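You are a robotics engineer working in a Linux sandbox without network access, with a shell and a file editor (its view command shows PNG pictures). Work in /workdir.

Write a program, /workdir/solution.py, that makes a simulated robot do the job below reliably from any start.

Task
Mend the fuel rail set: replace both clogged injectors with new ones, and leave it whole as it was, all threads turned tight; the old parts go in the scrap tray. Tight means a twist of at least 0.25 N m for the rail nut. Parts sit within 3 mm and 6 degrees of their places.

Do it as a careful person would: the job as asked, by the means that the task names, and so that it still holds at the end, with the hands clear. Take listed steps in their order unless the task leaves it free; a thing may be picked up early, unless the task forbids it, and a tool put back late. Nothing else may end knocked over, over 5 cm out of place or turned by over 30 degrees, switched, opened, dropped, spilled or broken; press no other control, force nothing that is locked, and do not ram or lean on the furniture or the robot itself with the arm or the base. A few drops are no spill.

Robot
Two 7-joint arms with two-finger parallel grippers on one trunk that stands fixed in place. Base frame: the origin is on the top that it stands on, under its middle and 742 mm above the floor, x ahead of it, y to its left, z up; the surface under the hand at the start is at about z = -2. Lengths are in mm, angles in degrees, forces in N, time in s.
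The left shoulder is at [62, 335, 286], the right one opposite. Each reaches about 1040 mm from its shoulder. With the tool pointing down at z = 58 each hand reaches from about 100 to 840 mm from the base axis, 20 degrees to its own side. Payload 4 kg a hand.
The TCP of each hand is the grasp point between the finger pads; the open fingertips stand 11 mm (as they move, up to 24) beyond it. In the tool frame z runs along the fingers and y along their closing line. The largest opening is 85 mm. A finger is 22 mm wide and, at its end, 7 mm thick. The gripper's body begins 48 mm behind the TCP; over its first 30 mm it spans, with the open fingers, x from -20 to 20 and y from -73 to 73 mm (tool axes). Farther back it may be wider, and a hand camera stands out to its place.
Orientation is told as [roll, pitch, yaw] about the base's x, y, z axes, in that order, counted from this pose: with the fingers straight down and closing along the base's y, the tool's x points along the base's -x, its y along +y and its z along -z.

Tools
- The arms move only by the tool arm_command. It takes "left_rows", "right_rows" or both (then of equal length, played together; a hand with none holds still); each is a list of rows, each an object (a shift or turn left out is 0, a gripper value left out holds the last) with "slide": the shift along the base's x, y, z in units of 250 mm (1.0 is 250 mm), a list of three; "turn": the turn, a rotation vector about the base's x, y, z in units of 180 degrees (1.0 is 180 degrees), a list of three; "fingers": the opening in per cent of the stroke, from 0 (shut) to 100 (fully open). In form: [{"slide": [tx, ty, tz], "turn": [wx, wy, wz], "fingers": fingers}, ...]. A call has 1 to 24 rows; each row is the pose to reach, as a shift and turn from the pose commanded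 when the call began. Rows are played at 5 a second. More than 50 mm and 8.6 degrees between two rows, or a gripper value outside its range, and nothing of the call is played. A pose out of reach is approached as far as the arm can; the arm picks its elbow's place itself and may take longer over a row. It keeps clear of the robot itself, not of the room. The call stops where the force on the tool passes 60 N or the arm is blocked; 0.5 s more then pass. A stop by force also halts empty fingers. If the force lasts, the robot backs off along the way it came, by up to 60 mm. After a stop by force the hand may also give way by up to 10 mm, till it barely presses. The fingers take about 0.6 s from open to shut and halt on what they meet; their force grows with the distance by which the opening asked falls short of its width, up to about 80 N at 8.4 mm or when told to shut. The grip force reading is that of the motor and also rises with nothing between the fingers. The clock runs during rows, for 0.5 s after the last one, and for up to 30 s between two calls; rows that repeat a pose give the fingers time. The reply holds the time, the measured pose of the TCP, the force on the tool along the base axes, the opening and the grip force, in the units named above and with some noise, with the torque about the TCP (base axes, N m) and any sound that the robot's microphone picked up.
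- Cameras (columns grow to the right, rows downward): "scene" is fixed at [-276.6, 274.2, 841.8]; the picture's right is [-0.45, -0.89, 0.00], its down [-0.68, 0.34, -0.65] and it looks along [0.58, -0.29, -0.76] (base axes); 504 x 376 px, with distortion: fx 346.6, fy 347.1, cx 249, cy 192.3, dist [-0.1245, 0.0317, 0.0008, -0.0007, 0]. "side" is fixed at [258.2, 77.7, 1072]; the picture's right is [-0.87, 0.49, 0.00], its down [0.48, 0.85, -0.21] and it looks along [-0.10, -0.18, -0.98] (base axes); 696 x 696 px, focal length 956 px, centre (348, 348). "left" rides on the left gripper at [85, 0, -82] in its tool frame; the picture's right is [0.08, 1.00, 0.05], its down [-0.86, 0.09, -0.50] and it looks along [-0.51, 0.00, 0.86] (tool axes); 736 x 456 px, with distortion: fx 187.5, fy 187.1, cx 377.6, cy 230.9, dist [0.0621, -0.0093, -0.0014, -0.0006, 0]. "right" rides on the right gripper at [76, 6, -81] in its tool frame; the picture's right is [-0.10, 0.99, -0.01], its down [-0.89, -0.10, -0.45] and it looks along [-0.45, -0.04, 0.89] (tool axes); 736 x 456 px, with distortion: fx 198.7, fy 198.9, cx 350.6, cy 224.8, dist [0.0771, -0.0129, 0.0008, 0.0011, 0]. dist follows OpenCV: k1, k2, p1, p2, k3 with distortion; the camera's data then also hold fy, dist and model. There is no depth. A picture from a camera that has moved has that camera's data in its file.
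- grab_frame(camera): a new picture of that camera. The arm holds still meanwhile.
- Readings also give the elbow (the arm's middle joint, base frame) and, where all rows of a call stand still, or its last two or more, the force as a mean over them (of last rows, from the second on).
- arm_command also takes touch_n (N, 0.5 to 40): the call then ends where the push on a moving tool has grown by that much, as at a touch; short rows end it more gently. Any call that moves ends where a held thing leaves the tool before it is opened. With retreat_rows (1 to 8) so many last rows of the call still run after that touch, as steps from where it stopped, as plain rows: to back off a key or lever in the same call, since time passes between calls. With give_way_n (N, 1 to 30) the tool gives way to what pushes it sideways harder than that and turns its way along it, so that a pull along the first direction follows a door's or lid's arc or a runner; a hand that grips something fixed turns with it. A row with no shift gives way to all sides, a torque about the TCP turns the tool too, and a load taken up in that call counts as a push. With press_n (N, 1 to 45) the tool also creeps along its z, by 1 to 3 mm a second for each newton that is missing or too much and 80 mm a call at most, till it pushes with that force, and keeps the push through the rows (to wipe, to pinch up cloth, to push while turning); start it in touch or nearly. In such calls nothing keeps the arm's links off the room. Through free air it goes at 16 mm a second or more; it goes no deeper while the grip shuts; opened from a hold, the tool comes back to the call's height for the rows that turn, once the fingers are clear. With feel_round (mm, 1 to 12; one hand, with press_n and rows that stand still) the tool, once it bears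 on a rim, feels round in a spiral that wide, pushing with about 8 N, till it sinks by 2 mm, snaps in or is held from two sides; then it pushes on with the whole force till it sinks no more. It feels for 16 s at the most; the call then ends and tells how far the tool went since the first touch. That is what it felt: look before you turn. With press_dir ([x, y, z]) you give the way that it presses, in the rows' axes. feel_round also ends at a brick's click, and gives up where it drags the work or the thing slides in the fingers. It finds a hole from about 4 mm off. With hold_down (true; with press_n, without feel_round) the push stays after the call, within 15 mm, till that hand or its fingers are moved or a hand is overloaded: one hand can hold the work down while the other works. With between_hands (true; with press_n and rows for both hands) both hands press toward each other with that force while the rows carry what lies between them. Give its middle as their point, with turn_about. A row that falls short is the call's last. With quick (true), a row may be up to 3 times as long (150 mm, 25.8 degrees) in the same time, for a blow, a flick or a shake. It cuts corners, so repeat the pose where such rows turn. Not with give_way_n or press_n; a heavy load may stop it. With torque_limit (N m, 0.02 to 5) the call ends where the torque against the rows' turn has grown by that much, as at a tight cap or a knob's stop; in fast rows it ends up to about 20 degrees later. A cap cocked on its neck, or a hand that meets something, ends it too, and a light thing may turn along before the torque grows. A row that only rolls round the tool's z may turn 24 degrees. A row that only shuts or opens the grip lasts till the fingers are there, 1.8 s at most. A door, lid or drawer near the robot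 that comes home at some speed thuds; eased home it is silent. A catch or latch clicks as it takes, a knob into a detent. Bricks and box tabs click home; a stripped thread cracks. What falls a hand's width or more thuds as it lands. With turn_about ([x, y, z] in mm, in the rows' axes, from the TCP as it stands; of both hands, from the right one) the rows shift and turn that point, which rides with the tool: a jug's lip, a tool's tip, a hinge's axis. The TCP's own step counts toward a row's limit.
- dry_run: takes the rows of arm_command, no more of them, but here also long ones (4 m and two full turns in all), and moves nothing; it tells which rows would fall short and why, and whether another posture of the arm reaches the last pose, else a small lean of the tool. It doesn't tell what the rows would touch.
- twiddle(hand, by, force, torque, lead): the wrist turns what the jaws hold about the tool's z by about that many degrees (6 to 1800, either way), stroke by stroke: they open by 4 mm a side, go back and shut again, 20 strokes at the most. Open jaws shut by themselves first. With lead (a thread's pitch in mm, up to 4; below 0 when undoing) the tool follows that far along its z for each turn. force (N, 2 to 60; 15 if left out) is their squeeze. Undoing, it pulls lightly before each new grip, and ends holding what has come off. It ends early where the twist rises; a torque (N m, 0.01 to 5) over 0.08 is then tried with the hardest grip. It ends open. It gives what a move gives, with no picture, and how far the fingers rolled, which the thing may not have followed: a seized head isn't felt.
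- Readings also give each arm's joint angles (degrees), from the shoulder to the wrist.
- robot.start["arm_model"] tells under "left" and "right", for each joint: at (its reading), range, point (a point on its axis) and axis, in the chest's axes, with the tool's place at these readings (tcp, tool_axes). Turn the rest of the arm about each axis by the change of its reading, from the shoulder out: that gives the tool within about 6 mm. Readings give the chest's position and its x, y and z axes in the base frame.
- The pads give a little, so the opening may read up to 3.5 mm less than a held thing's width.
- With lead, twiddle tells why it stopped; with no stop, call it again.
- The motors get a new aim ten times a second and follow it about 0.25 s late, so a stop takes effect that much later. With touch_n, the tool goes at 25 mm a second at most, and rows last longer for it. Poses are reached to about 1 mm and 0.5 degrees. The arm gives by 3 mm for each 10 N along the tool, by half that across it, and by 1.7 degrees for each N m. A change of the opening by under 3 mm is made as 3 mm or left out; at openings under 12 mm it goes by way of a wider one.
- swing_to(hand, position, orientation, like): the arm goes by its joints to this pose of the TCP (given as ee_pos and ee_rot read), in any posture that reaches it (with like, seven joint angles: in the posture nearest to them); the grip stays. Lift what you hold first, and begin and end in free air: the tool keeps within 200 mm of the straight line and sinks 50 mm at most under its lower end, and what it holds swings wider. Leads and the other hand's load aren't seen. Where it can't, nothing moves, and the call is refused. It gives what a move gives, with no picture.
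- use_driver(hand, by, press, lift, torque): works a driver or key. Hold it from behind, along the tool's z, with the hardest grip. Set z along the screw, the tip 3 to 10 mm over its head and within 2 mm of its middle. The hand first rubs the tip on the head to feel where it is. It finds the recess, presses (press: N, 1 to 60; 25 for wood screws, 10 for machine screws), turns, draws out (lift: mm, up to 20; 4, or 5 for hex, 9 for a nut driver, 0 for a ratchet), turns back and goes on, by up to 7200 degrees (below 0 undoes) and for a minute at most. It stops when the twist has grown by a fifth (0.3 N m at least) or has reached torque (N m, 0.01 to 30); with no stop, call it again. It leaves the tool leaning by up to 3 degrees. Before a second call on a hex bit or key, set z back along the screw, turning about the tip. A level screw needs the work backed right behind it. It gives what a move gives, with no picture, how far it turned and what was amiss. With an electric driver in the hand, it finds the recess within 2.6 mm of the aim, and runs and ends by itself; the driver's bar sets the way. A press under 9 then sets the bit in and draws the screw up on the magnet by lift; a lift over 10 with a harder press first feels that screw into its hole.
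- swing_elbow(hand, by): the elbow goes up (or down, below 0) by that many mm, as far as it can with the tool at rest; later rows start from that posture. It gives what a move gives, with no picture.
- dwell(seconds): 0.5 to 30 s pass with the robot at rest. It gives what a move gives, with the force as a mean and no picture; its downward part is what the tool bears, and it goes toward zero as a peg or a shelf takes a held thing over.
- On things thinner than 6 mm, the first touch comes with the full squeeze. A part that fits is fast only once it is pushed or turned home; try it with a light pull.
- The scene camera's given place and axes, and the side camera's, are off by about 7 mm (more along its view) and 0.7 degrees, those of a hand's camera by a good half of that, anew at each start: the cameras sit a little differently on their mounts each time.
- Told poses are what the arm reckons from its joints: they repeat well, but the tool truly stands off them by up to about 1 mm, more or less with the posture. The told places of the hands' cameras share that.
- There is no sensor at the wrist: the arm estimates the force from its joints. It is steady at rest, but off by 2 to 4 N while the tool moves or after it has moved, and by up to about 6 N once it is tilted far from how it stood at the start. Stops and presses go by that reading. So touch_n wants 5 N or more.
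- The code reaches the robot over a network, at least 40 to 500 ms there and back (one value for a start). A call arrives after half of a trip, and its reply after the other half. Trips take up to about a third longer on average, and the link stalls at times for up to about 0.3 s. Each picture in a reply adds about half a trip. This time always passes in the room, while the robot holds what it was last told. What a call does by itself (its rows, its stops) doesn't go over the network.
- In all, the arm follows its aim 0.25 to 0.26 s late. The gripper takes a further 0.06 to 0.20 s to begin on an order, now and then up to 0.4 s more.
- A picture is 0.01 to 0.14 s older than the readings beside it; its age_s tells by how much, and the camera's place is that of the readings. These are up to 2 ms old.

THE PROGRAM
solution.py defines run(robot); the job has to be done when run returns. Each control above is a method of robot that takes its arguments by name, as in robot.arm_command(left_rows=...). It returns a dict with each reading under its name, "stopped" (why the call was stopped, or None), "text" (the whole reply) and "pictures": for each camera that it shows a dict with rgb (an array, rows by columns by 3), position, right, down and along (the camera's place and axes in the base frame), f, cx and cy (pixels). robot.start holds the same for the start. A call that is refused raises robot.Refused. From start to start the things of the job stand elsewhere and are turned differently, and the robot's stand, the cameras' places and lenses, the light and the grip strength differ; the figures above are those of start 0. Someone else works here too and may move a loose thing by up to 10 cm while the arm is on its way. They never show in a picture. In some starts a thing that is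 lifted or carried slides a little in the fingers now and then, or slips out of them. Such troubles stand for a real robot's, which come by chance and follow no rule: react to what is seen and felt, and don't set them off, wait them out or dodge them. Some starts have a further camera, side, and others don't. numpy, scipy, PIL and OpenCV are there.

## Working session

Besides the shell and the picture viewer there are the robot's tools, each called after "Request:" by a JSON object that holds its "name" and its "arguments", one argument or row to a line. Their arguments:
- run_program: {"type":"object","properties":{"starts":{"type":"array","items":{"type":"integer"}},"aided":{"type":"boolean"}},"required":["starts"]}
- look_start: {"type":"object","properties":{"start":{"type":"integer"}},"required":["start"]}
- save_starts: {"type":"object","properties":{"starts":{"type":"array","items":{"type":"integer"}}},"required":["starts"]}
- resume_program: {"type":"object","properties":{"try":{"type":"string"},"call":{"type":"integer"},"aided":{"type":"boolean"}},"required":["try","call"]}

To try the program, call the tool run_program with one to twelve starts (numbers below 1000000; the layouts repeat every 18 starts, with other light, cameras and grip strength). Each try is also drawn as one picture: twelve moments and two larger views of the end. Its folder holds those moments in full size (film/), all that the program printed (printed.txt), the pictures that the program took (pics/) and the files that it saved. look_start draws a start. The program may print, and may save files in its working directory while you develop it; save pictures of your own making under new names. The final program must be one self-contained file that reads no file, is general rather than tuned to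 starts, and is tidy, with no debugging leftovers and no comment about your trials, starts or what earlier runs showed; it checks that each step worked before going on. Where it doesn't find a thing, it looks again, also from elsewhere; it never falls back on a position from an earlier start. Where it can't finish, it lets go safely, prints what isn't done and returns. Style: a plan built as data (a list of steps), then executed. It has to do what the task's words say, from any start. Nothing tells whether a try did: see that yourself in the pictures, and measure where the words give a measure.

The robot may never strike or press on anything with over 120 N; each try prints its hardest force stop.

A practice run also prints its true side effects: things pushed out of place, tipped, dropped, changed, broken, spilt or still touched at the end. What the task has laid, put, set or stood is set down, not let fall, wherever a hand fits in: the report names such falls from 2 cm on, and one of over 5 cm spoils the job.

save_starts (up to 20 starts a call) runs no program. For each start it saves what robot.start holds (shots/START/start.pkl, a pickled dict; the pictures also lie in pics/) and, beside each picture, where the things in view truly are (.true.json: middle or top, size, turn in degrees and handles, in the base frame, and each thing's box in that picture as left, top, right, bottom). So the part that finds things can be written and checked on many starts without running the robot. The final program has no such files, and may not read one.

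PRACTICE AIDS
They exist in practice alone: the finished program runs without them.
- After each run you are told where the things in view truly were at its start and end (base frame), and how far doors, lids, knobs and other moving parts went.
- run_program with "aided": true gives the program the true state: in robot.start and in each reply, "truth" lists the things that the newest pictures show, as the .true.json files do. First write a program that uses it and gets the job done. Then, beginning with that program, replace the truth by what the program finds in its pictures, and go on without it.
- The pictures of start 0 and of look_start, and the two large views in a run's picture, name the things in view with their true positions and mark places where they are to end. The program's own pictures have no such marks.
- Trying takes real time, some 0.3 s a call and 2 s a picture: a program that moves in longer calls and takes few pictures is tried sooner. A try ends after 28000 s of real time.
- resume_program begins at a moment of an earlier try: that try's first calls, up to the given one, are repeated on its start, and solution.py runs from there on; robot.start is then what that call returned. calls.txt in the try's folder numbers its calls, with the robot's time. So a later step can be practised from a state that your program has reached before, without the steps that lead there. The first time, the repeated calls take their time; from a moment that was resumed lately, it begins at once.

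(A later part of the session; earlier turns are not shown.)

Request:
{"name": "run_program", "arguments": {
  "starts": [101,102,95,117,86,105,106,107,108,110,111,112],
  "aided": true
}}

```text
start 101: the program ran to its end; ended at 1668 s after 797 calls; force stops 0; side effects: none; picture: runs/035_start101/film.png
truly, at the start (base frame, mm): fuel rail middle [282.0, -42.0, 121.0], turned -89.0 degrees; port injector middle [125.0, 218.0, 1.0], turned 68.0 degrees; port injector middle [277.0, -4.0, 73.0], turned -89.0 degrees; port injector middle [277.0, -81.0, 73.0], turned -89.0 degrees; port injector middle [409.0, 114.0, 5.0], turned -126.0 degrees; rail nut middle [280.0, 125.0, 139.0], turned -89.0 degrees; rail nut middle [284.0, -210.0, 139.0], turned 84.0 degrees; clogged injector middle [276.0, 72.0, 73.0], turned -89.0 degrees; clogged injector middle [278.0, -157.0, 73.0], turned -89.0 degrees; scrap tray inside top [154.0, -76.0, -4.0], turned -180.0 degrees; leaflet middle [573.0, -48.0, 114.0], turned -87.0 degrees; scrap tray middle [154.0, -76.0, 10.0], turned 0.0 degrees
truly, at the end (base frame, mm): fuel rail middle [282.0, -42.0, 121.0], turned -89.0 degrees; port injector middle [276.0, 72.0, 73.0], turned -91.0 degrees; port injector middle [277.0, -4.0, 73.0], turned -89.0 degrees; port injector middle [277.0, -81.0, 73.0], turned -89.0 degrees; port injector middle [278.0, -157.0, 73.0], turned -91.0 degrees; rail nut middle [280.0, 125.0, 138.0], turned 126.0 degrees; rail nut middle [284.0, -210.0, 138.0], turned -42.0 degrees; clogged injector middle [114.0, -103.0, 5.0], turned 19.0 degrees; clogged injector middle [156.0, -70.0, 5.0], turned -163.0 degrees; scrap tray inside top [154.0, -77.0, -4.0],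 turned -180.0 degrees
Trouble in the step 'take off the first rail nut': the nut slipped out of the left hand.
Trouble in the step 'fit the second new injector': the injector slipped out of the right hand.
Trouble in the step 'screw the first rail nut on tight': the nut slipped out of the left hand.
The fuel rail set is mended.

start 102: the program ran to its end; ended at 1360 s after 688 calls; force stops 0; side effects: none; picture: runs/035_start102/film.png
truly, at the start (base frame, mm): fuel rail middle [284.0, 51.0, 110.0], turned -97.0 degrees; port injector middle [293.0, 153.0, 68.0], turned -97.0 degrees; port injector middle [224.0, 383.0, 4.0], turned 68.0 degrees; port injector middle [275.0, 18.0, 68.0], turned -97.0 degrees; port injector middle [155.0, 93.0, 5.0], turned 32.0 degrees; rail nut middle [303.0, 199.0, 126.0], turned -97.0 degrees; rail nut middle [265.0, -97.0, 126.0], turned -97.0 degrees; clogged injector middle [284.0, 86.0, 68.0], turned -97.0 degrees; clogged injector middle [266.0, -49.0, 68.0], turned -97.0 degrees; scrap tray inside top [238.0, -247.0, -1.0], turned 96.0 degrees; leaflet middle [580.0, 136.0, 133.0], turned -91.0 degrees
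truly, at the end (base frame, mm): fuel rail middle [284.0, 51.0, 110.0], turned -97.0 degrees; port injector middle [293.0, 153.0, 68.0], turned -97.0 degrees; port injector middle [284.0, 86.0, 68.0], turned -98.0 degrees; port injector middle [275.0, 18.0, 68.0], turned -97.0 degrees; port injector middle [266.0, -49.0, 68.0], turned -98.0 degrees; rail nut middle [303.0, 199.0, 126.0], turned -109.0 degrees; rail nut middle [265.0, -97.0, 126.0], turned -86.0 degrees; clogged injector middle [250.0, -281.0, 8.0], turned 132.0 degrees; clogged injector middle [252.0, -210.0, 8.0], turned 69.0 degrees; scrap tray inside top [238.0, -247.0, -1.0], turned 96.0 degrees
The fuel rail set is mended.

start 95: the program ran to its end; ended at 1562 s after 789 calls; force stops 0; side effects: none; picture: runs/035_start95/film.png
truly, at the start (base frame, mm): fuel rail middle [284.0, 93.0, 110.0], turned -90.0 degrees; port injector middle [199.0, 7.0, 5.0], turned -135.0 degrees; port injector middle [279.0, 127.0, 68.0], turned -90.0 degrees; port injector middle [280.0, 60.0, 68.0], turned -90.0 degrees; port injector middle [198.0, 400.0, 5.0], turned 61.0 degrees; rail nut middle [284.0, 240.0, 125.0], turned -90.0 degrees; rail nut middle [284.0, -53.0, 127.0], turned -80.0 degrees; clogged injector middle [279.0, 194.0, 68.0], turned -90.0 degrees; clogged injector middle [280.0, -7.0, 68.0], turned -90.0 degrees; scrap tray inside top [292.0, -177.0, 1.0], turned 100.0 degrees; scrap tray middle [292.0, -177.0, 15.0], turned -80.0 degrees; leaflet middle [568.0, 124.0, 124.0], turned -100.0 degrees
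truly, at the end (base frame, mm): fuel rail middle [284.0, 93.0, 110.0], turned -90.0 degrees; port injector middle [280.0, -7.0, 68.0], turned -91.0 degrees; port injector middle [279.0, 127.0, 68.0], turned -90.0 degrees; port injector middle [280.0, 60.0, 68.0], turned -90.0 degrees; port injector middle [279.0, 194.0, 68.0], turned -92.0 degrees; rail nut middle [284.0, 240.0, 125.0], turned 48.0 degrees; rail nut middle [284.0, -53.0, 125.0], turned -18.0 degrees; clogged injector middle [288.0, -187.0, 9.0], turned -78.0 degrees; clogged injector middle [276.0, -151.0, 9.0], turned -76.0 degrees; scrap tray inside top [293.0, -177.0, 1.0], turned 100.0 degrees
Trouble in the step 'fit the second new injector': the injector slipped out of the right hand.
Trouble in the step 'fit the second new injector': the left arm finds no way to its place.
Trouble in the step 'fit the second new injector': the injector slipped out of the left hand.
The fuel rail set is mended.

start 117: the program ran to its end; ended at 1512 s after 669 calls; force stops 0; side effects: none; picture: runs/035_start117/film.png
truly, at the start (base frame, mm): fuel rail middle [235.0, 112.0, 108.0], turned -95.0 degrees; port injector middle [154.0, 316.0, 1.0], turned -79.0 degrees; port injector middle [233.0, 146.0, 65.0], turned -95.0 degrees; port injector middle [415.0, 294.0, 1.0], turned -52.0 degrees; port injector middle [221.0, 12.0, 65.0], turned -95.0 degrees; rail nut middle [248.0, 260.0, 123.0], turned -95.0 degrees; rail nut middle [222.0, -36.0, 125.0], turned -95.0 degrees; clogged injector middle [227.0, 79.0, 65.0], turned -95.0 degrees; clogged injector middle [239.0, 213.0, 65.0], turned -95.0 degrees; scrap tray inside top [192.0, -180.0, -3.0], turned 91.0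 degrees; leaflet middle [496.0, 4.0, 129.0], turned -106.0 degrees; scrap tray middle [192.0, -180.0, 11.0], turned -89.0 degrees
truly, at the end (base frame, mm): fuel rail middle [235.0, 113.0, 107.0], turned -95.0 degrees; port injector middle [239.0, 214.0, 65.0], turned -99.0 degrees; port injector middle [233.0, 146.0, 65.0], turned -95.0 degrees; port injector middle [227.0, 79.0, 65.0], turned -96.0 degrees; port injector middle [221.0, 12.0, 65.0], turned -95.0 degrees; rail nut middle [248.0, 260.0, 123.0], turned -29.0 degrees; rail nut middle [222.0, -36.0, 123.0], turned 40.0 degrees; clogged injector middle [188.0, -154.0, 5.0], turned 54.0 degrees; clogged injector middle [215.0, -228.0, 10.0], turned -75.0 degrees; scrap tray inside top [192.0, -180.0, -3.0], turned 91.0 degrees
The fuel rail set is mended.

start 86: the program ran to its end; ended at 1583 s after 807 calls; force stops 0; side effects: none; picture: runs/035_start86/film.png
truly, at the start (base frame, mm): fuel rail middle [252.0, -80.0, 121.0], turned -55.0 degrees; port injector middle [92.0, 240.0, 6.0], turned 29.0 degrees; port injector middle [50.0, 176.0, 4.0], turned 79.0 degrees; port injector middle [269.0, -113.0, 74.0], turned -55.0 degrees; port injector middle [311.0, -174.0, 74.0], turned -55.0 degrees; rail nut middle [158.0, 54.0, 139.0], turned 108.0 degrees; rail nut middle [345.0, -213.0, 138.0], turned -55.0 degrees; clogged injector middle [226.0, -52.0, 74.0], turned -55.0 degrees; clogged injector middle [183.0, 9.0, 74.0], turned -55.0 degrees; scrap tray inside top [372.0, -332.0, -2.0], turned -72.0 degrees; leaflet middle [401.0, 161.0, 127.0], turned -55.0 degrees; leaflet middle [728.0, 274.0, 127.0], turned 119.0 degrees; scrap tray middle [372.0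, -332.0, 11.0], turned 108.0 degrees
truly, at the end (base frame, mm): fuel rail middle [251.0, -80.0, 121.0], turned -55.0 degrees; port injector middle [183.0, 9.0, 74.0], turned -57.0 degrees; port injector middle [226.0, -52.0, 74.0], turned -56.0 degrees; port injector middle [269.0, -113.0, 74.0], turned -55.0 degrees; port injector middle [311.0, -174.0, 74.0], turned -55.0 degrees; rail nut middle [158.0, 54.0, 138.0], turned -89.0 degrees; rail nut middle [345.0, -213.0, 138.0], turned 149.0 degrees; clogged injector middle [330.0, -305.0, 10.0], turned 162.0 degrees; clogged injector middle [407.0, -376.0, 8.0], turned 130.0 degrees; scrap tray inside top [372.0, -332.0, -2.0], turned -72.0 degrees; scrap tray middle [372.0, -332.0, 11.0], turned 108.0 degrees
Trouble in the step 'scrap the first clogged injector': the right arm finds no way to its place.
Trouble in the step 'scrap the first clogged injector': the right arm finds no way to its place.
Trouble in the step 'scrap the first clogged injector': the right arm finds no way to its place.
The fuel rail set is mended.

start 105: the program ran to its end; ended at 1339 s after 651 calls; force stops 0; side effects: none; picture: runs/035_start105/film.png
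truly, at the start (base frame, mm): fuel rail middle [297.0, -50.0, 124.0], turned -81.0 degrees; port injector middle [275.0, 60.0, 77.0], turned -81.0 degrees; port injector middle [129.0, 86.0, 6.0], turned -6.0 degrees; port injector middle [298.0, -88.0, 77.0], turned -81.0 degrees; port injector middle [248.0, 318.0, 10.0], turned -24.0 degrees; rail nut middle [272.0, 112.0, 141.0], turned 61.0 degrees; rail nut middle [323.0, -212.0, 141.0], turned -81.0 degrees; clogged injector middle [286.0, -14.0, 77.0], turned -81.0 degrees; clogged injector middle [310.0, -162.0, 77.0], turned -81.0 degrees; scrap tray inside top [340.0, -352.0, 0.0], turned 92.0 degrees; scrap tray middle [340.0, -352.0, 14.0], turned -88.0 degrees; leaflet middle [586.0, -44.0, 139.0], turned -90.0 degrees
truly, at the end (base frame, mm): fuel rail middle [297.0, -50.0, 124.0], turned -81.0 degrees; port injector middle [275.0, 60.0, 77.0], turned -81.0 degrees; port injector middle [286.0, -14.0, 77.0], turned -82.0 degrees; port injector middle [298.0, -88.0, 77.0], turned -81.0 degrees; port injector middle [310.0, -162.0, 76.0], turned -82.0 degrees; rail nut middle [272.0, 112.0, 141.0], turned -51.0 degrees; rail nut middle [323.0, -212.0, 141.0], turned -131.0 degrees; clogged injector middle [335.0, -395.0, 10.0], turned 90.0 degrees; clogged injector middle [349.0, -340.0, 10.0], turned 61.0 degrees; scrap tray inside top [339.0, -352.0, 0.0], turned 92.0 degrees; scrap tray middle [339.0, -352.0, 14.0], turned -88.0 degrees
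The fuel rail set is mended.

start 106: the program ran to its end; ended at 1413 s after 673 calls; force stops 0; side effects: none; picture: runs/035_start106/film.png
truly, at the start (base frame, mm): fuel rail middle [267.0, 88.0, 126.0], turned -99.0 degrees; port injector middle [140.0, 115.0, 6.0], turned -77.0 degrees; port injector middle [267.0, 126.0, 78.0], turned -99.0 degrees; port injector middle [242.0, 345.0, 9.0], turned -176.0 degrees; port injector middle [243.0, -25.0, 78.0], turned -99.0 degrees; rail nut middle [293.0, 253.0, 144.0], turned -99.0 degrees; rail nut middle [240.0, -78.0, 144.0], turned -99.0 degrees; clogged injector middle [279.0, 202.0, 78.0], turned -99.0 degrees; clogged injector middle [255.0, 51.0, 78.0], turned -99.0 degrees; scrap tray inside top [214.0, -214.0, 1.0], turned 77.0 degrees; leaflet middle [557.0, -7.0, 129.0], turned -95.0 degrees
truly, at the end (base frame, mm): fuel rail middle [266.0, 88.0, 126.0], turned -99.0 degrees; port injector middle [279.0, 202.0, 78.0], turned -100.0 degrees; port injector middle [267.0, 126.0, 78.0], turned -99.0 degrees; port injector middle [255.0, 51.0, 78.0], turned -99.0 degrees; port injector middle [243.0, -25.0, 78.0], turned -99.0 degrees; rail nut middle [293.0, 253.0, 144.0], turned -118.0 degrees; rail nut middle [240.0, -78.0, 144.0], turned 46.0 degrees; clogged injector middle [190.0, -161.0, 10.0], turned 110.0 degrees; clogged injector middle [187.0, -247.0, 10.0], turned 49.0 degrees; scrap tray inside top [214.0, -213.0, 1.0], turned 77.0 degrees
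Trouble in the step 'take off the first rail nut': the nut slipped out of the left hand.
The fuel rail set is mended.

start 107: the program ran to its end; ended at 1416 s after 688 calls; force stops 0; side effects: none; picture: runs/035_start107/film.png
truly, at the start (base frame, mm): fuel rail middle [206.0, -71.0, 111.0], turned -84.0 degrees; port injector middle [191.0, 30.0, 68.0], turned -84.0 degrees; port injector middle [108.0, -26.0, 4.0], turned 56.0 degrees; port injector middle [205.0, -105.0, 68.0], turned -84.0 degrees; port injector middle [288.0, 143.0, 4.0], turned 171.0 degrees; rail nut middle [190.0, 78.0, 128.0], turned 142.0 degrees; rail nut middle [222.0, -220.0, 129.0], turned -65.0 degrees; clogged injector middle [198.0, -37.0, 68.0], turned -84.0 degrees; clogged injector middle [212.0, -173.0, 68.0], turned -84.0 degrees; scrap tray inside top [244.0, -355.0, -1.0], turned 116.0 degrees; leaflet middle [505.0, 84.0, 130.0], turned -84.0 degrees; scrap tray middle [244.0, -355.0, 13.0], turned -64.0 degrees; leaflet middle [761.0, -8.0, 130.0], turned 88.0 degrees
truly, at the end (base frame, mm): fuel rail middle [206.0, -71.0, 111.0], turned -84.0 degrees; port injector middle [191.0, 30.0, 68.0], turned -84.0 degrees; port injector middle [198.0, -38.0, 68.0], turned -81.0 degrees; port injector middle [205.0, -105.0, 68.0], turned -84.0 degrees; port injector middle [212.0, -173.0, 68.0], turned -83.0 degrees; rail nut middle [190.0, 78.0, 126.0], turned 71.0 degrees; rail nut middle [222.0, -220.0, 126.0], turned -151.0 degrees; clogged injector middle [285.0, -367.0, 8.0], turned 177.0 degrees; clogged injector middle [209.0, -370.0, 8.0], turned 24.0 degrees; scrap tray inside top [244.0, -355.0, -1.0], turned 116.0 degrees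; scrap tray middle [244.0, -355.0, 13.0], turned -64.0 degrees
Trouble in the step 'scrap the first clogged injector': the injector slipped out of the left hand.
A clogged injector has fallen into the tray, where no hand fits round it.
The fuel rail set is mended.

start 108: the program ran to its end; ended at 1239 s after 645 calls; force stops 0; side effects: none; picture: runs/035_start108/film.png
truly, at the start (base frame, mm): fuel rail middle [235.0, -24.0, 115.0], turned -80.0 degrees; port injector middle [214.0, 76.0, 72.0], turned -80.0 degrees; port injector middle [225.0, 9.0, 72.0], turned -80.0 degrees; port injector middle [276.0, 149.0, 8.0], turned 45.0 degrees; port injector middle [35.0, 209.0, 10.0], turned 74.0 degrees; rail nut middle [210.0, 124.0, 133.0], turned -71.0 degrees; rail nut middle [261.0, -173.0, 132.0], turned -149.0 degrees; clogged injector middle [236.0, -59.0, 72.0], turned -80.0 degrees; clogged injector middle [248.0, -127.0, 72.0], turned -80.0 degrees; scrap tray inside top [292.0, -315.0, 2.0], turned 113.0 degrees; leaflet middle [484.0, 116.0, 128.0], turned -84.0 degrees; scrap tray middle [292.0, -315.0, 16.0], turned -67.0 degrees
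truly, at the end (base frame, mm): fuel rail middle [236.0, -24.0, 115.0], turned -80.0 degrees; port injector middle [214.0, 76.0, 72.0], turned -80.0 degrees; port injector middle [225.0, 9.0, 72.0], turned -80.0 degrees; port injector middle [236.0, -59.0, 72.0], turned -80.0 degrees; port injector middle [248.0, -127.0, 72.0], turned -80.0 degrees; rail nut middle [210.0, 124.0, 131.0], turned -165.0 degrees; rail nut middle [261.0, -173.0, 131.0], turned 112.0 degrees; clogged injector middle [333.0, -352.0, 11.0], turned 131.0 degrees; clogged injector middle [303.0, -282.0, 11.0], turned 88.0 degrees; scrap tray inside top [292.0, -315.0, 2.0], turned 113.0 degrees; scrap tray middle [292.0, -315.0, 16.0], turned -67.0 degrees
The fuel rail set is mended.

start 110: the program ran to its end; ended at 577 s after 286 calls; force stops 0; side effects: none; picture: runs/035_start110/film.png
truly, at the start (base frame, mm): fuel rail middle [277.0, 90.0, 110.0], turned -103.0 degrees; port injector middle [295.0, 189.0, 68.0], turned -103.0 degrees; port injector middle [280.0, 124.0, 68.0], turned -103.0 degrees; port injector middle [424.0, 419.0, 5.0], turned 80.0 degrees; port injector middle [341.0, 392.0, 6.0], turned 38.0 degrees; rail nut middle [310.0, 233.0, 127.0], turned 19.0 degrees; rail nut middle [243.0, -54.0, 126.0], turned -103.0 degrees; clogged injector middle [265.0, 58.0, 68.0], turned -103.0 degrees; clogged injector middle [249.0, -7.0, 68.0], turned -103.0 degrees; scrap tray inside top [219.0, -198.0, 0.0], turned 94.0 degrees; leaflet middle [539.0, 126.0, 137.0], turned -98.0 degrees; scrap tray middle [219.0, -198.0, 13.0], turned -86.0 degrees
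truly, at the end (base frame, mm): fuel rail middle [370.0, 525.0, 17.0], turned 2.0 degrees; port injector middle [295.0, 189.0, 68.0], turned -103.0 degrees; port injector middle [280.0, 124.0, 68.0], turned -103.0 degrees; port injector middle [424.0, 419.0, 5.0], turned 80.0 degrees; port injector middle [341.0, 392.0, 6.0], turned 38.0 degrees; rail nut middle [545.0, 449.0, 3.0], turned 142.0 degrees; rail nut middle [146.0, 149.0, 3.0], turned 177.0 degrees; clogged injector middle [207.0, -195.0, 9.0], turned 150.0 degrees; clogged injector middle [368.0, -204.0, 26.0], turned -30.0 degrees; scrap tray inside top [219.0, -198.0, 0.0], turned 94.0 degrees
Trouble in the step 'scrap the second clogged injector': the scrap tray is not in view.
Trouble in the step 'scrap the second clogged injector': the scrap tray is not in view.
Trouble in the step 'scrap the second clogged injector': the scrap tray is not in view.
Trouble in the step 'scrap the second clogged injector': the scrap tray is not in view.
Trouble in the step 'scrap the second clogged injector': the scrap tray is not in view.
Trouble in the step 'scrap the second clogged injector': the scrap tray is not in view.
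Trouble in the step 'scrap the second clogged injector': the scrap tray is not in view.
Trouble in the step 'scrap the second clogged injector': the scrap tray is not in view.
Not done: scrap the second clogged injector; fit the first new injector; fit the second new injector; put the rail back; screw the first rail nut on tight; screw the second rail nut on tight.

start 111: the program ran to its end; ended at 1353 s after 639 calls; force stops 0; side effects: none; picture: runs/035_start111/film.png
truly, at the start (base frame, mm): fuel rail middle [279.0, 81.0, 125.0], turned -81.0 degrees; port injector middle [198.0, 427.0, 4.0], turned 124.0 degrees; port injector middle [267.0, 118.0, 77.0], turned -81.0 degrees; port injector middle [184.0, 57.0, 6.0], turned -37.0 degrees; port injector middle [293.0, -34.0, 77.0], turned -81.0 degrees; rail nut middle [251.0, 247.0, 143.0], turned -81.0 degrees; rail nut middle [307.0, -86.0, 143.0], turned -81.0 degrees; clogged injector middle [280.0, 42.0, 77.0], turned -81.0 degrees; clogged injector middle [255.0, 194.0, 77.0], turned -81.0 degrees; scrap tray inside top [326.0, -189.0, -1.0], turned 98.0 degrees; leaflet middle [515.0, 225.0, 129.0], turned -82.0 degrees; scrap tray middle [326.0, -189.0, 14.0], turned -82.0 degrees
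truly, at the end (base frame, mm): fuel rail middle [279.0, 81.0, 125.0], turned -81.0 degrees; port injector middle [280.0, 42.0, 77.0], turned -79.0 degrees; port injector middle [267.0, 118.0, 77.0], turned -81.0 degrees; port injector middle [255.0, 194.0, 77.0], turned -81.0 degrees; port injector middle [293.0, -34.0, 77.0], turned -81.0 degrees; rail nut middle [251.0, 247.0, 143.0], turned 23.0 degrees; rail nut middle [307.0, -86.0, 143.0], turned 35.0 degrees; clogged injector middle [336.0, -190.0, 9.0], turned 7.0 degrees; clogged injector middle [306.0, -197.0, 9.0], turned 172.0 degrees; scrap tray inside top [326.0, -189.0, -1.0], turned 98.0 degrees
The fuel rail set is mended.

start 112: the program ran to its end; ended at 1020 s after 479 calls; force stops 0; side effects: none; picture: runs/035_start112/film.png
truly, at the start (base frame, mm): fuel rail middle [218.0, 64.0, 112.0], turned -80.0 degrees; port injector middle [84.0, 144.0, 7.0], turned 4.0 degrees; port injector middle [208.0, 97.0, 70.0], turned -80.0 degrees; port injector middle [219.0, 31.0, 70.0], turned -80.0 degrees; port injector middle [110.0, 225.0, 7.0], turned -24.0 degrees; rail nut middle [193.0, 209.0, 128.0], turned -80.0 degrees; rail nut middle [242.0, -80.0, 129.0], turned 126.0 degrees; clogged injector middle [197.0, 162.0, 70.0], turned -80.0 degrees; clogged injector middle [230.0, -35.0, 70.0], turned -80.0 degrees; scrap tray inside top [272.0, -199.0, 3.0], turned 87.0 degrees; leaflet middle [493.0, 42.0, 125.0], turned -74.0 degrees; scrap tray middle [272.0, -199.0, 17.0], turned -93.0 degrees
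truly, at the end (base frame, mm): fuel rail middle [217.0, 65.0, 112.0], turned -80.0 degrees; port injector middle [197.0, 162.0, 70.0], turned -80.0 degrees; port injector middle [208.0, 97.0, 70.0], turned -80.0 degrees; port injector middle [219.0, 31.0, 70.0], turned -80.0 degrees; port injector middle [230.0, -35.0, 70.0], turned -81.0 degrees; rail nut middle [193.0, 209.0, 133.0], turned -156.0 degrees; rail nut middle [570.0, -300.0, 6.0], turned -21.0 degrees; clogged injector middle [288.0, -225.0, 11.0], turned 117.0 degrees; clogged injector middle [261.0, -159.0, 11.0], turned 119.0 degrees; scrap tray inside top [272.0, -199.0, 3.0], turned 87.0 degrees; leaflet middle [493.0, 42.0, 125.0], turned -74.0 degrees
Trouble in the step 'fit the second new injector': the right arm cannot reach its place.
Trouble in the step 'screw the first rail nut on tight': there is no room for the right hand at its place.
Trouble in the step 'screw the first rail nut on tight': there is no room for the right hand at its place.
Trouble in the step 'screw the first rail nut on tight': there is no room for the right hand at its place.
Trouble in the step 'screw the first rail nut on tight': there is no room for the right hand at its place.
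Trouble in the step 'screw the first rail nut on tight': the right arm cannot reach its place.
Trouble in the step 'screw the first rail nut on tight': there is no room for the right hand at its place.
Trouble in the step 'screw the first rail nut on tight': there is no room for the right hand at its place.
Trouble in the step 'screw the first rail nut on tight': the right arm cannot reach its place.
Trouble in the step 'bring the hands clear': the right arm cannot reach its place.
Trouble in the step 'bring the hands clear': the right arm cannot reach its place.
Trouble in the step 'bring the hands clear': the right arm cannot reach its place.
Trouble in the step 'bring the hands clear': the right arm cannot reach its place.
Trouble in the step 'bring the hands clear': the right arm cannot reach its place.
Trouble in the step 'bring the hands clear': the right arm cannot reach its place.
Trouble in the step 'bring the hands clear': the right arm cannot reach its place.
Trouble in the step 'bring the hands clear': the right arm cannot reach its place.
Not done: screw the first rail nut on tight; screw the second rail nut on tight.
```

```bash
cd /workdir/dev; cat lg.sh; grep -n "PRINT" ../runs/035_start112/log.txt | head -8; n=$(grep -n "PRINT" ../runs/035_start112/log.txt | head -1 | cut -d: -f1); sed -n "$((n-14)),$((n+12))p" ../runs/035_start112/log.txt | cut -c1-290
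```

```text
#!/bin/bash
# lg.sh run from to : compact log lines between call numbers
awk -v a=$2 -v b=$3 '{n=substr($2,2)+0} n>=a && n<=b' /workdir/runs/$1/log.txt | sed 's/  */ /g; s/\[ /[/g; s/ \]/]/g; s/cpu.*//; s/stopped: //; s/^ *[0-9.]* //' | ( [ -z "$Q" ] && sed 's/ q \[[^]]*\]//' || cat ) | cut -c1-${W:-170}
307: 708.1 #301 PRINT Trouble in the step 'fit the second new injector': the right arm cannot reach its place.
454: 968.6 #437 PRINT Trouble in the step 'screw the first rail nut on tight': there is no room for the right hand at its place.
458: 971.8 #439 PRINT Trouble in the step 'screw the first rail nut on tight': there is no room for the right hand at its place.
462: 975.0 #441 PRINT Trouble in the step 'screw the first rail nut on tight': there is no room for the right hand at its place.
466: 978.3 #443 PRINT Trouble in the step 'screw the first rail nut on tight': there is no room for the right hand at its place.
471: 982.7 #446 PRINT Trouble in the step 'screw the first rail nut on tight': the right arm cannot reach its place.
475: 985.2 #448 PRINT Trouble in the step 'screw the first rail nut on tight': there is no room for the right hand at its place.
479: 987.9 #450 PRINT Trouble in the step 'screw the first rail nut on tight': there is no room for the right hand at its place.
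 669.2 #286    L set_gap<travel<travel [201.1 162.1 181.4] [ 0.9 -0.5 25.4] g 85.3 F [-2  0  0] T -0.14 q [ 60  -1  10 134   1  47 103]
 672.2 #288    L follow<travel<travel [272.9 190.  112.8] [ 0.   0.1 20.2] g 85.3 F [-1 -1  2] T -0.05 q [ 49  14  19 137  -9  30 137]
 672.2 #289    view 39 left look<look_at_seat<look_at_seat
 672.2 #289 SEE seat [196.5 162.1  71.4] yaw -79.1 tilt 0.0 | err [-0.5  0.1  1.4] yaw -80.0 tilt 0 home yaw -80.5
 672.2 #289 STEP fit the second new injector
 677.5 #291    L follow<travel<travel [100.7 189.5  78.3] [25.   0.3 -0.2] g 85.3 F [-1 -1  2] T -0.12 q [ 80  27  -1 138   6  41  94]
 677.5 #292    view 40 left look<look<look_at
 684.3 #294    L follow<travel<travel [101.4 176.  197.8] [-18.3 -17.5 138.6] g 85.3 F [-2 -2  2] T 0.0 q [ 90   9  10 126   3  70 -37]
 688.4 #295    L follow<travel<travel [101.7 169.  118.5] [ -21.8   11.9 -152.2] g 85.3 F [0 1 3] T -0.06 q [  98   21   20  132   -2   52 -105]
 688.4 #296    view 41 left look<look<look_at
 688.4 #296 SEE injector find match 0.88 [110.4 224.9   8.2] yaw -21.0 tilt 89.2 | err [ 0.4 -0.1  1.2] yaw -25.0 tilt 90 cpu 0.8
 696.5 #298    L follow<travel<travel [370.2 540.  380. ] [  -0.3    0.2 -120. ] g 85.3 F [-2  0  1] T -0.07 q [ 14  11  61  86 -10  89 -14]
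 702.8 #300    R follow<travel<travel [422.1 -70.5 279.8] [  2.   -4.7 -77.7] g 28.8 F [2 0 2] T 0.21 q [ 25  22 -20  86  13  74  55]
 708.1 #301    R follow<travel<travel [ 74.5 220.4 185.2] [ -9.2 -12.1  67.2] g 28.8 F [ 2 -1  1] T 0.24 q [ 70  43 -47  83  49  70 119] right hand out of reach, approached as far as the arm can: row 22 (row 22: the arm would meet the other arm; s
 708.1 #301 PRINT Trouble in the step 'fit the second new injector': the right arm cannot reach its place.
 709.3 #302    R set_gap<draw_back<carry_out [ 74.8 220.2 186.2] [ -9.2 -12.1  67.1] g 34.9 F [ 2 -2  0] T 0.28 q [ 70  43 -48  83  49  70 119]
 710.4 #303    R shift<draw_back<carry_out [ 74.7 220.3 187.3] [ -9.2 -12.   67.1] g 34.9 F [ 2 -2  0] T 0.26 q [ 70  43 -48  83  49  70 119] right hand out of reach, approached as far as the arm can: row 1 (row 1: the arm would meet the other arm; sho
 710.4 #303 STEP fit the second new injector
 711.9 #304    R ease_posture<travel<travel [ 75.  220.4 187.8] [ -9.2 -12.1  67.1] g 34.9 F [ 2 -1  1] T 0.26 q [ 72  42 -43  83  46  68 121] right hand out of reach, approached as far as the arm can: row 1
 718.3 #306    R follow<travel<travel [ 483.6 -141.9  288.6] [  5.   -4.2 -95. ] g 34.9 F [1 0 0] T 0.27 q [ 21  21 -11  84  11  73  52]
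 723.9 #307    R follow<travel<travel [ 370.1 -540.   379.7] [ -0.1   0.  119.9] g 34.9 F [1 1 1] T 0.13 q [-12   8  27  85  -4  88 -21]
 729.8 #309    L follow<travel<travel [103.5 170.3 118.2] [-24.8   0.  180. ] g 85.3 F [-1  0  2] T -0.12 q [ 92  21  14 132   0  52 -78]
 729.8 #310    view 42 left look<look<look_at
 736.6 #312    L follow<travel<travel [103.4 169.8 198.1] [ 22.5 -11.2  25.5] g 85.3 F [-1 -2  2] T -0.12 q [ 80  10  -1 125   4  70  69]
 739.3 #313    L follow<travel<travel [103.6 170.4 117.8] [24.9  0.1 -0.1] g 85.3 F [-1 -1  2] T -0.21 q [ 78  21  -4 132   6  52  93]
 739.3 #314    view 43 left look<look<look_at
 739.3 #314 SEE injector find match 0.83 [110.8 225.1   8.1] yaw -26.8 tilt 90.7 | err [0.8 0.1 1.1] yaw -25.0 tilt 90 cpu 0.8
```

```bash
cd /workdir/dev; cat src/g_bench.py; grep -n "look_at_tray\|look_at$\|look<look_at" ../runs/035_start110/log.txt | grep view | head
```

```text
# ---------------------------------------------------------------- the bench

def find_set(views):
    """The manifold's frame and the scale of the set, from the mounted rail; None if it isn't seen."""
    rough = blue_streak(views, RAIL_HEIGHT + 20, 250)
    if rough is None:
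        return None
    pose = rough[0] if rough[0].axes[0, 1] > 0 else rough[0].turned(Z * 180)

    def rail(x):
        return pose.nudged((*x[:3], 0, 0, x[3])) @ upright(-22 * x[4] * Z)

    def shape(x):
        nuts = [rail(x)(np.array([stud, 0, 32]) * x[4]) for stud in STUDS]
        return rail_outlines(rail(x), x[4], [nut + NUT * x[4] for nut in nuts])[:1] + [
            outline for nut in nuts for outline in nut_outlines(upright(nut), x[4])]

    fits = []
    for start in ((0, 0, 0, 0, scale) for scale in (0.92, 0.97, 1.02, 1.07)):
        x, shares = align(views, lambda x: shape(x + start), (8, 5, 8, 2, 0.04))
        fits.append((shares[0] + shares[1:].mean(), x + start))
    x = max(fits, key=lambda fit: fit[0])[1]
    return rail(x) @ upright(-RAIL_HEIGHT * x[4] * Z), x[4]


def find_tray(views, table):
    """The scrap tray's pose and its half sides and height; None if it isn't seen."""
    chart, rim = (Chart(*WORK_AREA, table + height, 2.5) for height in (0, TRAY_HEIGHT))
    red = np.minimum(*(level.votes(views, lambda view: view.mask("red")) for level in (chart, rim)))
    for pose, size in map(rectangle, chart.patches(red > 0.55, 6000, 40000)):
        if size[0] < 1.5 * size[1]:
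            start = np.array([0, 0, 0, size[0] / 2 + 1, size[1] / 2 + 1, TRAY_HEIGHT])

            def tray(x):
                return pose.nudged((x[0], x[1], 0, 0, 0, x[2]))

            def shape(x):
                return [("red", [tray(x)(box((-x[3], x[3]), (-x[4], x[4]), (0, x[5])))], [])]

            x = start + align(views, lambda x: shape(x + start), (8, 8, 5, 8, 8, 3), (8, 6, 4, 3, 3))[0]
            return tray(x), x[3:]
    return None


def find_holder(views, frame, scale):
    """The parts of the spares holder, a black plate with two pale sockets beside the manifold, if it is seen."""
    places = frame(box(np.r_[-360:-190:3, 190:360:3], np.arange(-90, 90, 3), (0,)))
    plate = np.vstack([box((-19, 19), np.linspace(-54, 54, 6), (4,)), box((-8, 8), (-54, 54), (4,))])
    sockets = np.vstack([lathe((21, 10.5), sides=6) + (0, y, 0) for y in (-32, 32)])
    around = np.vstack([box((-29, 29), np.linspace(-54, 54, 4), (0,)), box((-12, 12), (-64, 64), (0,))])
    pale, dark = (offsets * scale @ frame.axes.T for offsets in (np.vstack([sockets, around]), plate))
    contrasts = contrast(views, places, pale, dark)
    if contrasts.max() < 0.35:
        return []

    def holder(x):
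        return Pose(places[contrasts.argmax()] + (*x, 0), frame.axes).place(HOLDER, scale)

    def shape(x):
        plate, *sockets = holder(x)
        return [("dark", [plate], sockets), ("light", sockets, [])]

    return holder(align(views, shape, (3, 3), (3, 2.5, 2))[0])


def find_leaflet(views, frame):
    """The space that the leaflet takes up behind the manifold, from print that two views both show.

    If too little of it is matched, that is all the space in which it may stand.
    """
    sheet = frame @ Pose(180 * Y, turn(X * (90 - LEAFLET_LEAN)))
    grid = sheet(Chart((-450, 450), (0, 340), 0, 1.0).points)
    sift, features, points = cv2.SIFT_create(contrastThreshold=0.02), [], []
    for view in views:
        pixels = view.project(grid)
        clear = cv2.erode(np.uint8(sample(view.clear, pixels) > 0.99), np.ones((9, 9)))
        spots, descriptors = sift.detectAndCompute(np.uint8(sample(view.tint("light"), pixels).clip(0, 255)), clear)
        if len(spots) > 2:
            rays = unit([grid[round(spot.pt[1]), round(spot.pt[0])] - view.camera.at for spot in spots])
            features.append((view.camera.at, rays, descriptors))
    for (eye, rays, descriptors), (other_eye, other_rays, others) in itertools.combinations(features, 2):
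        for best, second in cv2.BFMatcher().knnMatch(descriptors, others, k=2):
            a, b = rays[best.queryIdx], other_rays[best.trainIdx]
            if best.distance < 0.8 * second.distance and angle_between(a, b) > 8:
                ways = np.column_stack([a, -b, unit(np.cross(a, b))])
                along, other_along, miss = np.linalg.solve(ways, other_eye - eye)
                if abs(miss) < 6 and min(along, other_along) > 0:
                    points.append(eye + along * a)
    points = np.array([point for point in points if 15 < frame.local(point)[2] < 320]).reshape(-1, 3)
    best = np.zeros((0, 3))
    for yaw, foot in itertools.product(range(-24, 25), range(100, 320, 3)):
        stand = frame @ upright(foot * Y, yaw)
        local = stand.local(points)
        on_sheet = local[abs(local[:, 1] - local[:, 2] * np.tan(np.radians(LEAFLET_LEAN))) < 6]
        if len(on_sheet) > len(best):
            best, pose = on_sheet, stand
    if len(best) < 25:
        return (frame @ upright(125 * Y))(LEAFLET * (400, 1, 1))
    left, right = np.percentile(best[:, 0], (0.5, 99.5))
    half = max((right - left) / 2 + 35, LEAFLET_WIDTH - (right - left) / 2)
    return (pose @ upright((left + right) / 2 * X))(LEAFLET * (half, 1, 1))


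def plain_table(views, chart):
    """Which points of a chart the views show as bare table: even, and of the colour that most of it has."""
    def plain(view):
        logs = np.log(cv2.GaussianBlur(view.rgb, (0, 0), 1.5) + 10)
        hues = logs - logs.mean(2, keepdims=True)
        pixels = view.project(chart.points[view.shows(chart.points)]).astype(int)
        usual = np.median(hues[pixels[:, 1], pixels[:, 0]], axis=0) if len(pixels) else ORIGIN
        even = cv2.morphologyEx(logs.mean(2), cv2.MORPH_GRADIENT, np.ones((5, 5))) < 0.15
        return (even & (norm(hues - usual) < 0.08)) & view.clear

    return chart.votes(views, plain) > 0.6


def green_places(views, table):
    """Places on the table where the views agree that something green lies or stands, the likeliest first."""
    places = []
    for height in (10, 38):
        chart = Chart(*WORK_AREA, table + height, 2.5)
        votes = chart.votes(views, lambda view: view.mask("green"))
        for level in (0.3, 0.6):
            places += [(len(patch) * level, patch.mean(0)) for patch in chart.patches(votes > level, 100, 2500)]
    chosen = []
    for _, place in sorted(places, key=lambda place: -place[0]):
        if all(norm((place - other)[:2]) > 28 for other in chosen):
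            chosen.append(place)
    return chosen


def find_spares(views, table, scale):
    """The loose new injectors, the likeliest first."""
    spares = []
    for place in green_places(views, table)[:5]:
        patch = place + box((-8, 0, 8), (-8, 0, 8), (0,))
        showing = [view for view in views if sample(view.mask("green"), view.project(patch)).mean() > 0.15]
        spare = Injector(upright(place), scale, mounted=False)
        spare.pose, match = spare.find(showing, place, 30, table)
        if match > FAINT_MATCH and all(norm(spare.middle() - other.middle()) > 18 for other in spares):
            spares.append(spare)
    return spares


class Bench:
    """What is known about the table and the things on it."""

    def __init__(self, views):
        found = find_set(views)
        if found is None:
            raise Trouble("the fuel rail is not in view")
        self.frame, self.scale = found
        self.rail = Rail(self.spot(0, RAIL_HEIGHT), self.scale)
        self.nuts = [Nut(self.spot(x, NUT_HEIGHT), self.scale) for x in STUDS]
        self.studs = [nut.pose.at for nut in self.nuts]
        self.seated = [Injector(self.spot(x, SEAT_HEIGHT), self.scale) for x in SEATS]
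        self.leaflet = find_leaflet(views, self.frame)
        views = [view.without([self.leaflet] + self.rail.parts()) for view in views]
        self.clogged_seats = self.find_clogged(views)
        for seat in self.clogged_seats:
            self.seated[seat].tint = "brown"
        views = [view.without(part for injector in self.seated for part in injector.parts()) for view in views]
        self.tray, self.tray_size = find_tray(views, self.table) or (None, None)
        self.spares = find_spares(views, self.table, self.scale)[:2]
        if self.tray is None or len(self.spares) < 2:
            raise Trouble("the scrap tray or a new injector is not in view")
        views = [view.without(self.frame.place(MANIFOLD, self.scale)) for view in views]
        self.holder = find_holder(views, self.frame, self.scale)
        self.chart = Chart((60, 700), (-620, 620), self.table, 5)
        near_set = (abs(self.frame.local(self.chart.points)[..., :2]) < (550, 380)).all(2)
        self.bare = plain_table(views, self.chart) & near_set
        self.things = [self.rail, *self.nuts, *self.seated, *self.spares]

    def find_clogged(self, views):
        """The two seats whose injectors are not green."""
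        greens = np.array([injector.overlap(views) for injector in self.seated])
        order = np.argsort(greens)
        if greens[order[2]] < 0.15 + greens[order[1]]:
            raise Trouble("the clogged injectors cannot be told from the good ones")
        return sorted(order[:2])

    @property
    def table(self):
        return self.frame.at[2]

    def spot(self, x, height):
        return self.frame @ upright(np.array([x, 0, height]) * self.scale)

    def fit_to_ear(self, views, number):
        """Takes the set's height from close views of the rail's ear under a nut, and the stud's place from the nut."""
        covers = [part for nut in self.nuts for part in nut.parts()]

        def shape(x):
            return rail_outlines(self.rail.pose.nudged((0, x[0], x[1], 0, 0, x[2])), self.scale, covers)[:1]

        rise = align(views, shape, (2, 3, 0.5))[0][1] * Z
        self.frame, self.rail.pose = self.frame.moved(rise), self.rail.pose.moved(rise)
        self.studs[number] = np.array([*self.nuts[number].pose.at[:2], self.spot(0, NUT_HEIGHT).at[2]])

    def fit_to_studs(self):
        """Takes the manifold's frame from where the studs were seen to come through the rail's ears."""
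        first, second = self.studs
        self.scale = norm(second - first) / (STUDS[1] - STUDS[0])
        self.frame = upright((first + second) / 2 - NUT_HEIGHT * self.scale * Z, heading(second - first))
        self.rail.pose = self.spot(0, RAIL_HEIGHT)
        for injector, x in zip(self.seated, SEATS):
            injector.pose = injector.home = self.spot(x, SEAT_HEIGHT)
        for thing in self.things:
            thing.scale = self.scale

    def tray_parts(self):
        a, b, height = self.tray_size
        walls = [wall * (sign, sign, 1) for sign in (-1, 1)
                 for wall in (box((a - 6, a), (-b, b), (0, height)), box((-a, a), (b - 6, b), (0, height)))]
        return self.tray.place(walls)

    def is_in_tray(self, thing):
        return (abs(self.tray.local(thing.middle())) < self.tray_size - 8)[:2].all()

    def parts(self, leave_out):
        """All that stands on the table."""
        things = [thing for thing in self.things if thing not in leave_out and not thing.lost]
        return (self.frame.place(MANIFOLD, self.scale) + [self.leaflet] + self.tray_parts() + self.holder
                + [part for thing in things for part in thing.parts()])

    def lookalikes(self, thing):
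        """The parts that could be taken for a thing."""
        others = [other for other in self.things if other.name == thing.name and other is not thing]
        leaflet_pictures = (3 * self.leaflet + self.leaflet.mean(0)) / 4
        fixtures = self.holder[1:] + [leaflet_pictures] if thing in self.nuts else STAND_PARTS
        return [part for other in others for part in other.parts()] + fixtures

    def free_room(self, leave_out):
        """A function that tells how far points are from anything that is not bare table."""
        def cells(points):
            return ((points - self.chart.points[0, 0]) / self.chart.step)[..., 1::-1]

        free = np.pad(np.uint8(self.bare)[1:-1, 1:-1], 1)
        for part in self.parts(leave_out) + STAND_PARTS:
            paint(free, cells(part), 0)
        room = cv2.distanceTransform(free, cv2.DIST_L2, 5) * self.chart.step
        return lambda points: sample(room, cells(points))

    def hazard(self, points):
        """How hard it is to fetch what falls at these points: most among the runners and behind them."""
        x, y, height = self.frame.local(points).T
        from_runners = np.hypot((abs(x) - 130).clip(0), (20 - y).clip(0))
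        cramped = np.exp(-self.free_room(self.things)(points) / 25)
        return (0.2 + 0.4 * cramped + np.exp(-from_runners / 50)) * (1 + height / 300)
31:  85.9 #35    view 9 left look<look_at_nut<unscrew
34:  90.5 #38    view 10 left look<look_at_nut<unscrew
37:  97.4 #41    view 11 left look<look_at_nut<unscrew
92: 220.9 #95    view 14 right look<look_at_nut<unscrew
95: 225.4 #98    view 15 right look<look_at_nut<unscrew
98: 232.4 #101    view 16 right look<look_at_nut<unscrew
194: 444.2 #195    view 23 left look<look<look_at
196: 447.2 #198    view 24 left look<look<look_at
204: 465.5 #208    view 25 left look<look<look_at
206: 468.5 #211    view 26 left look<look<look_at
```

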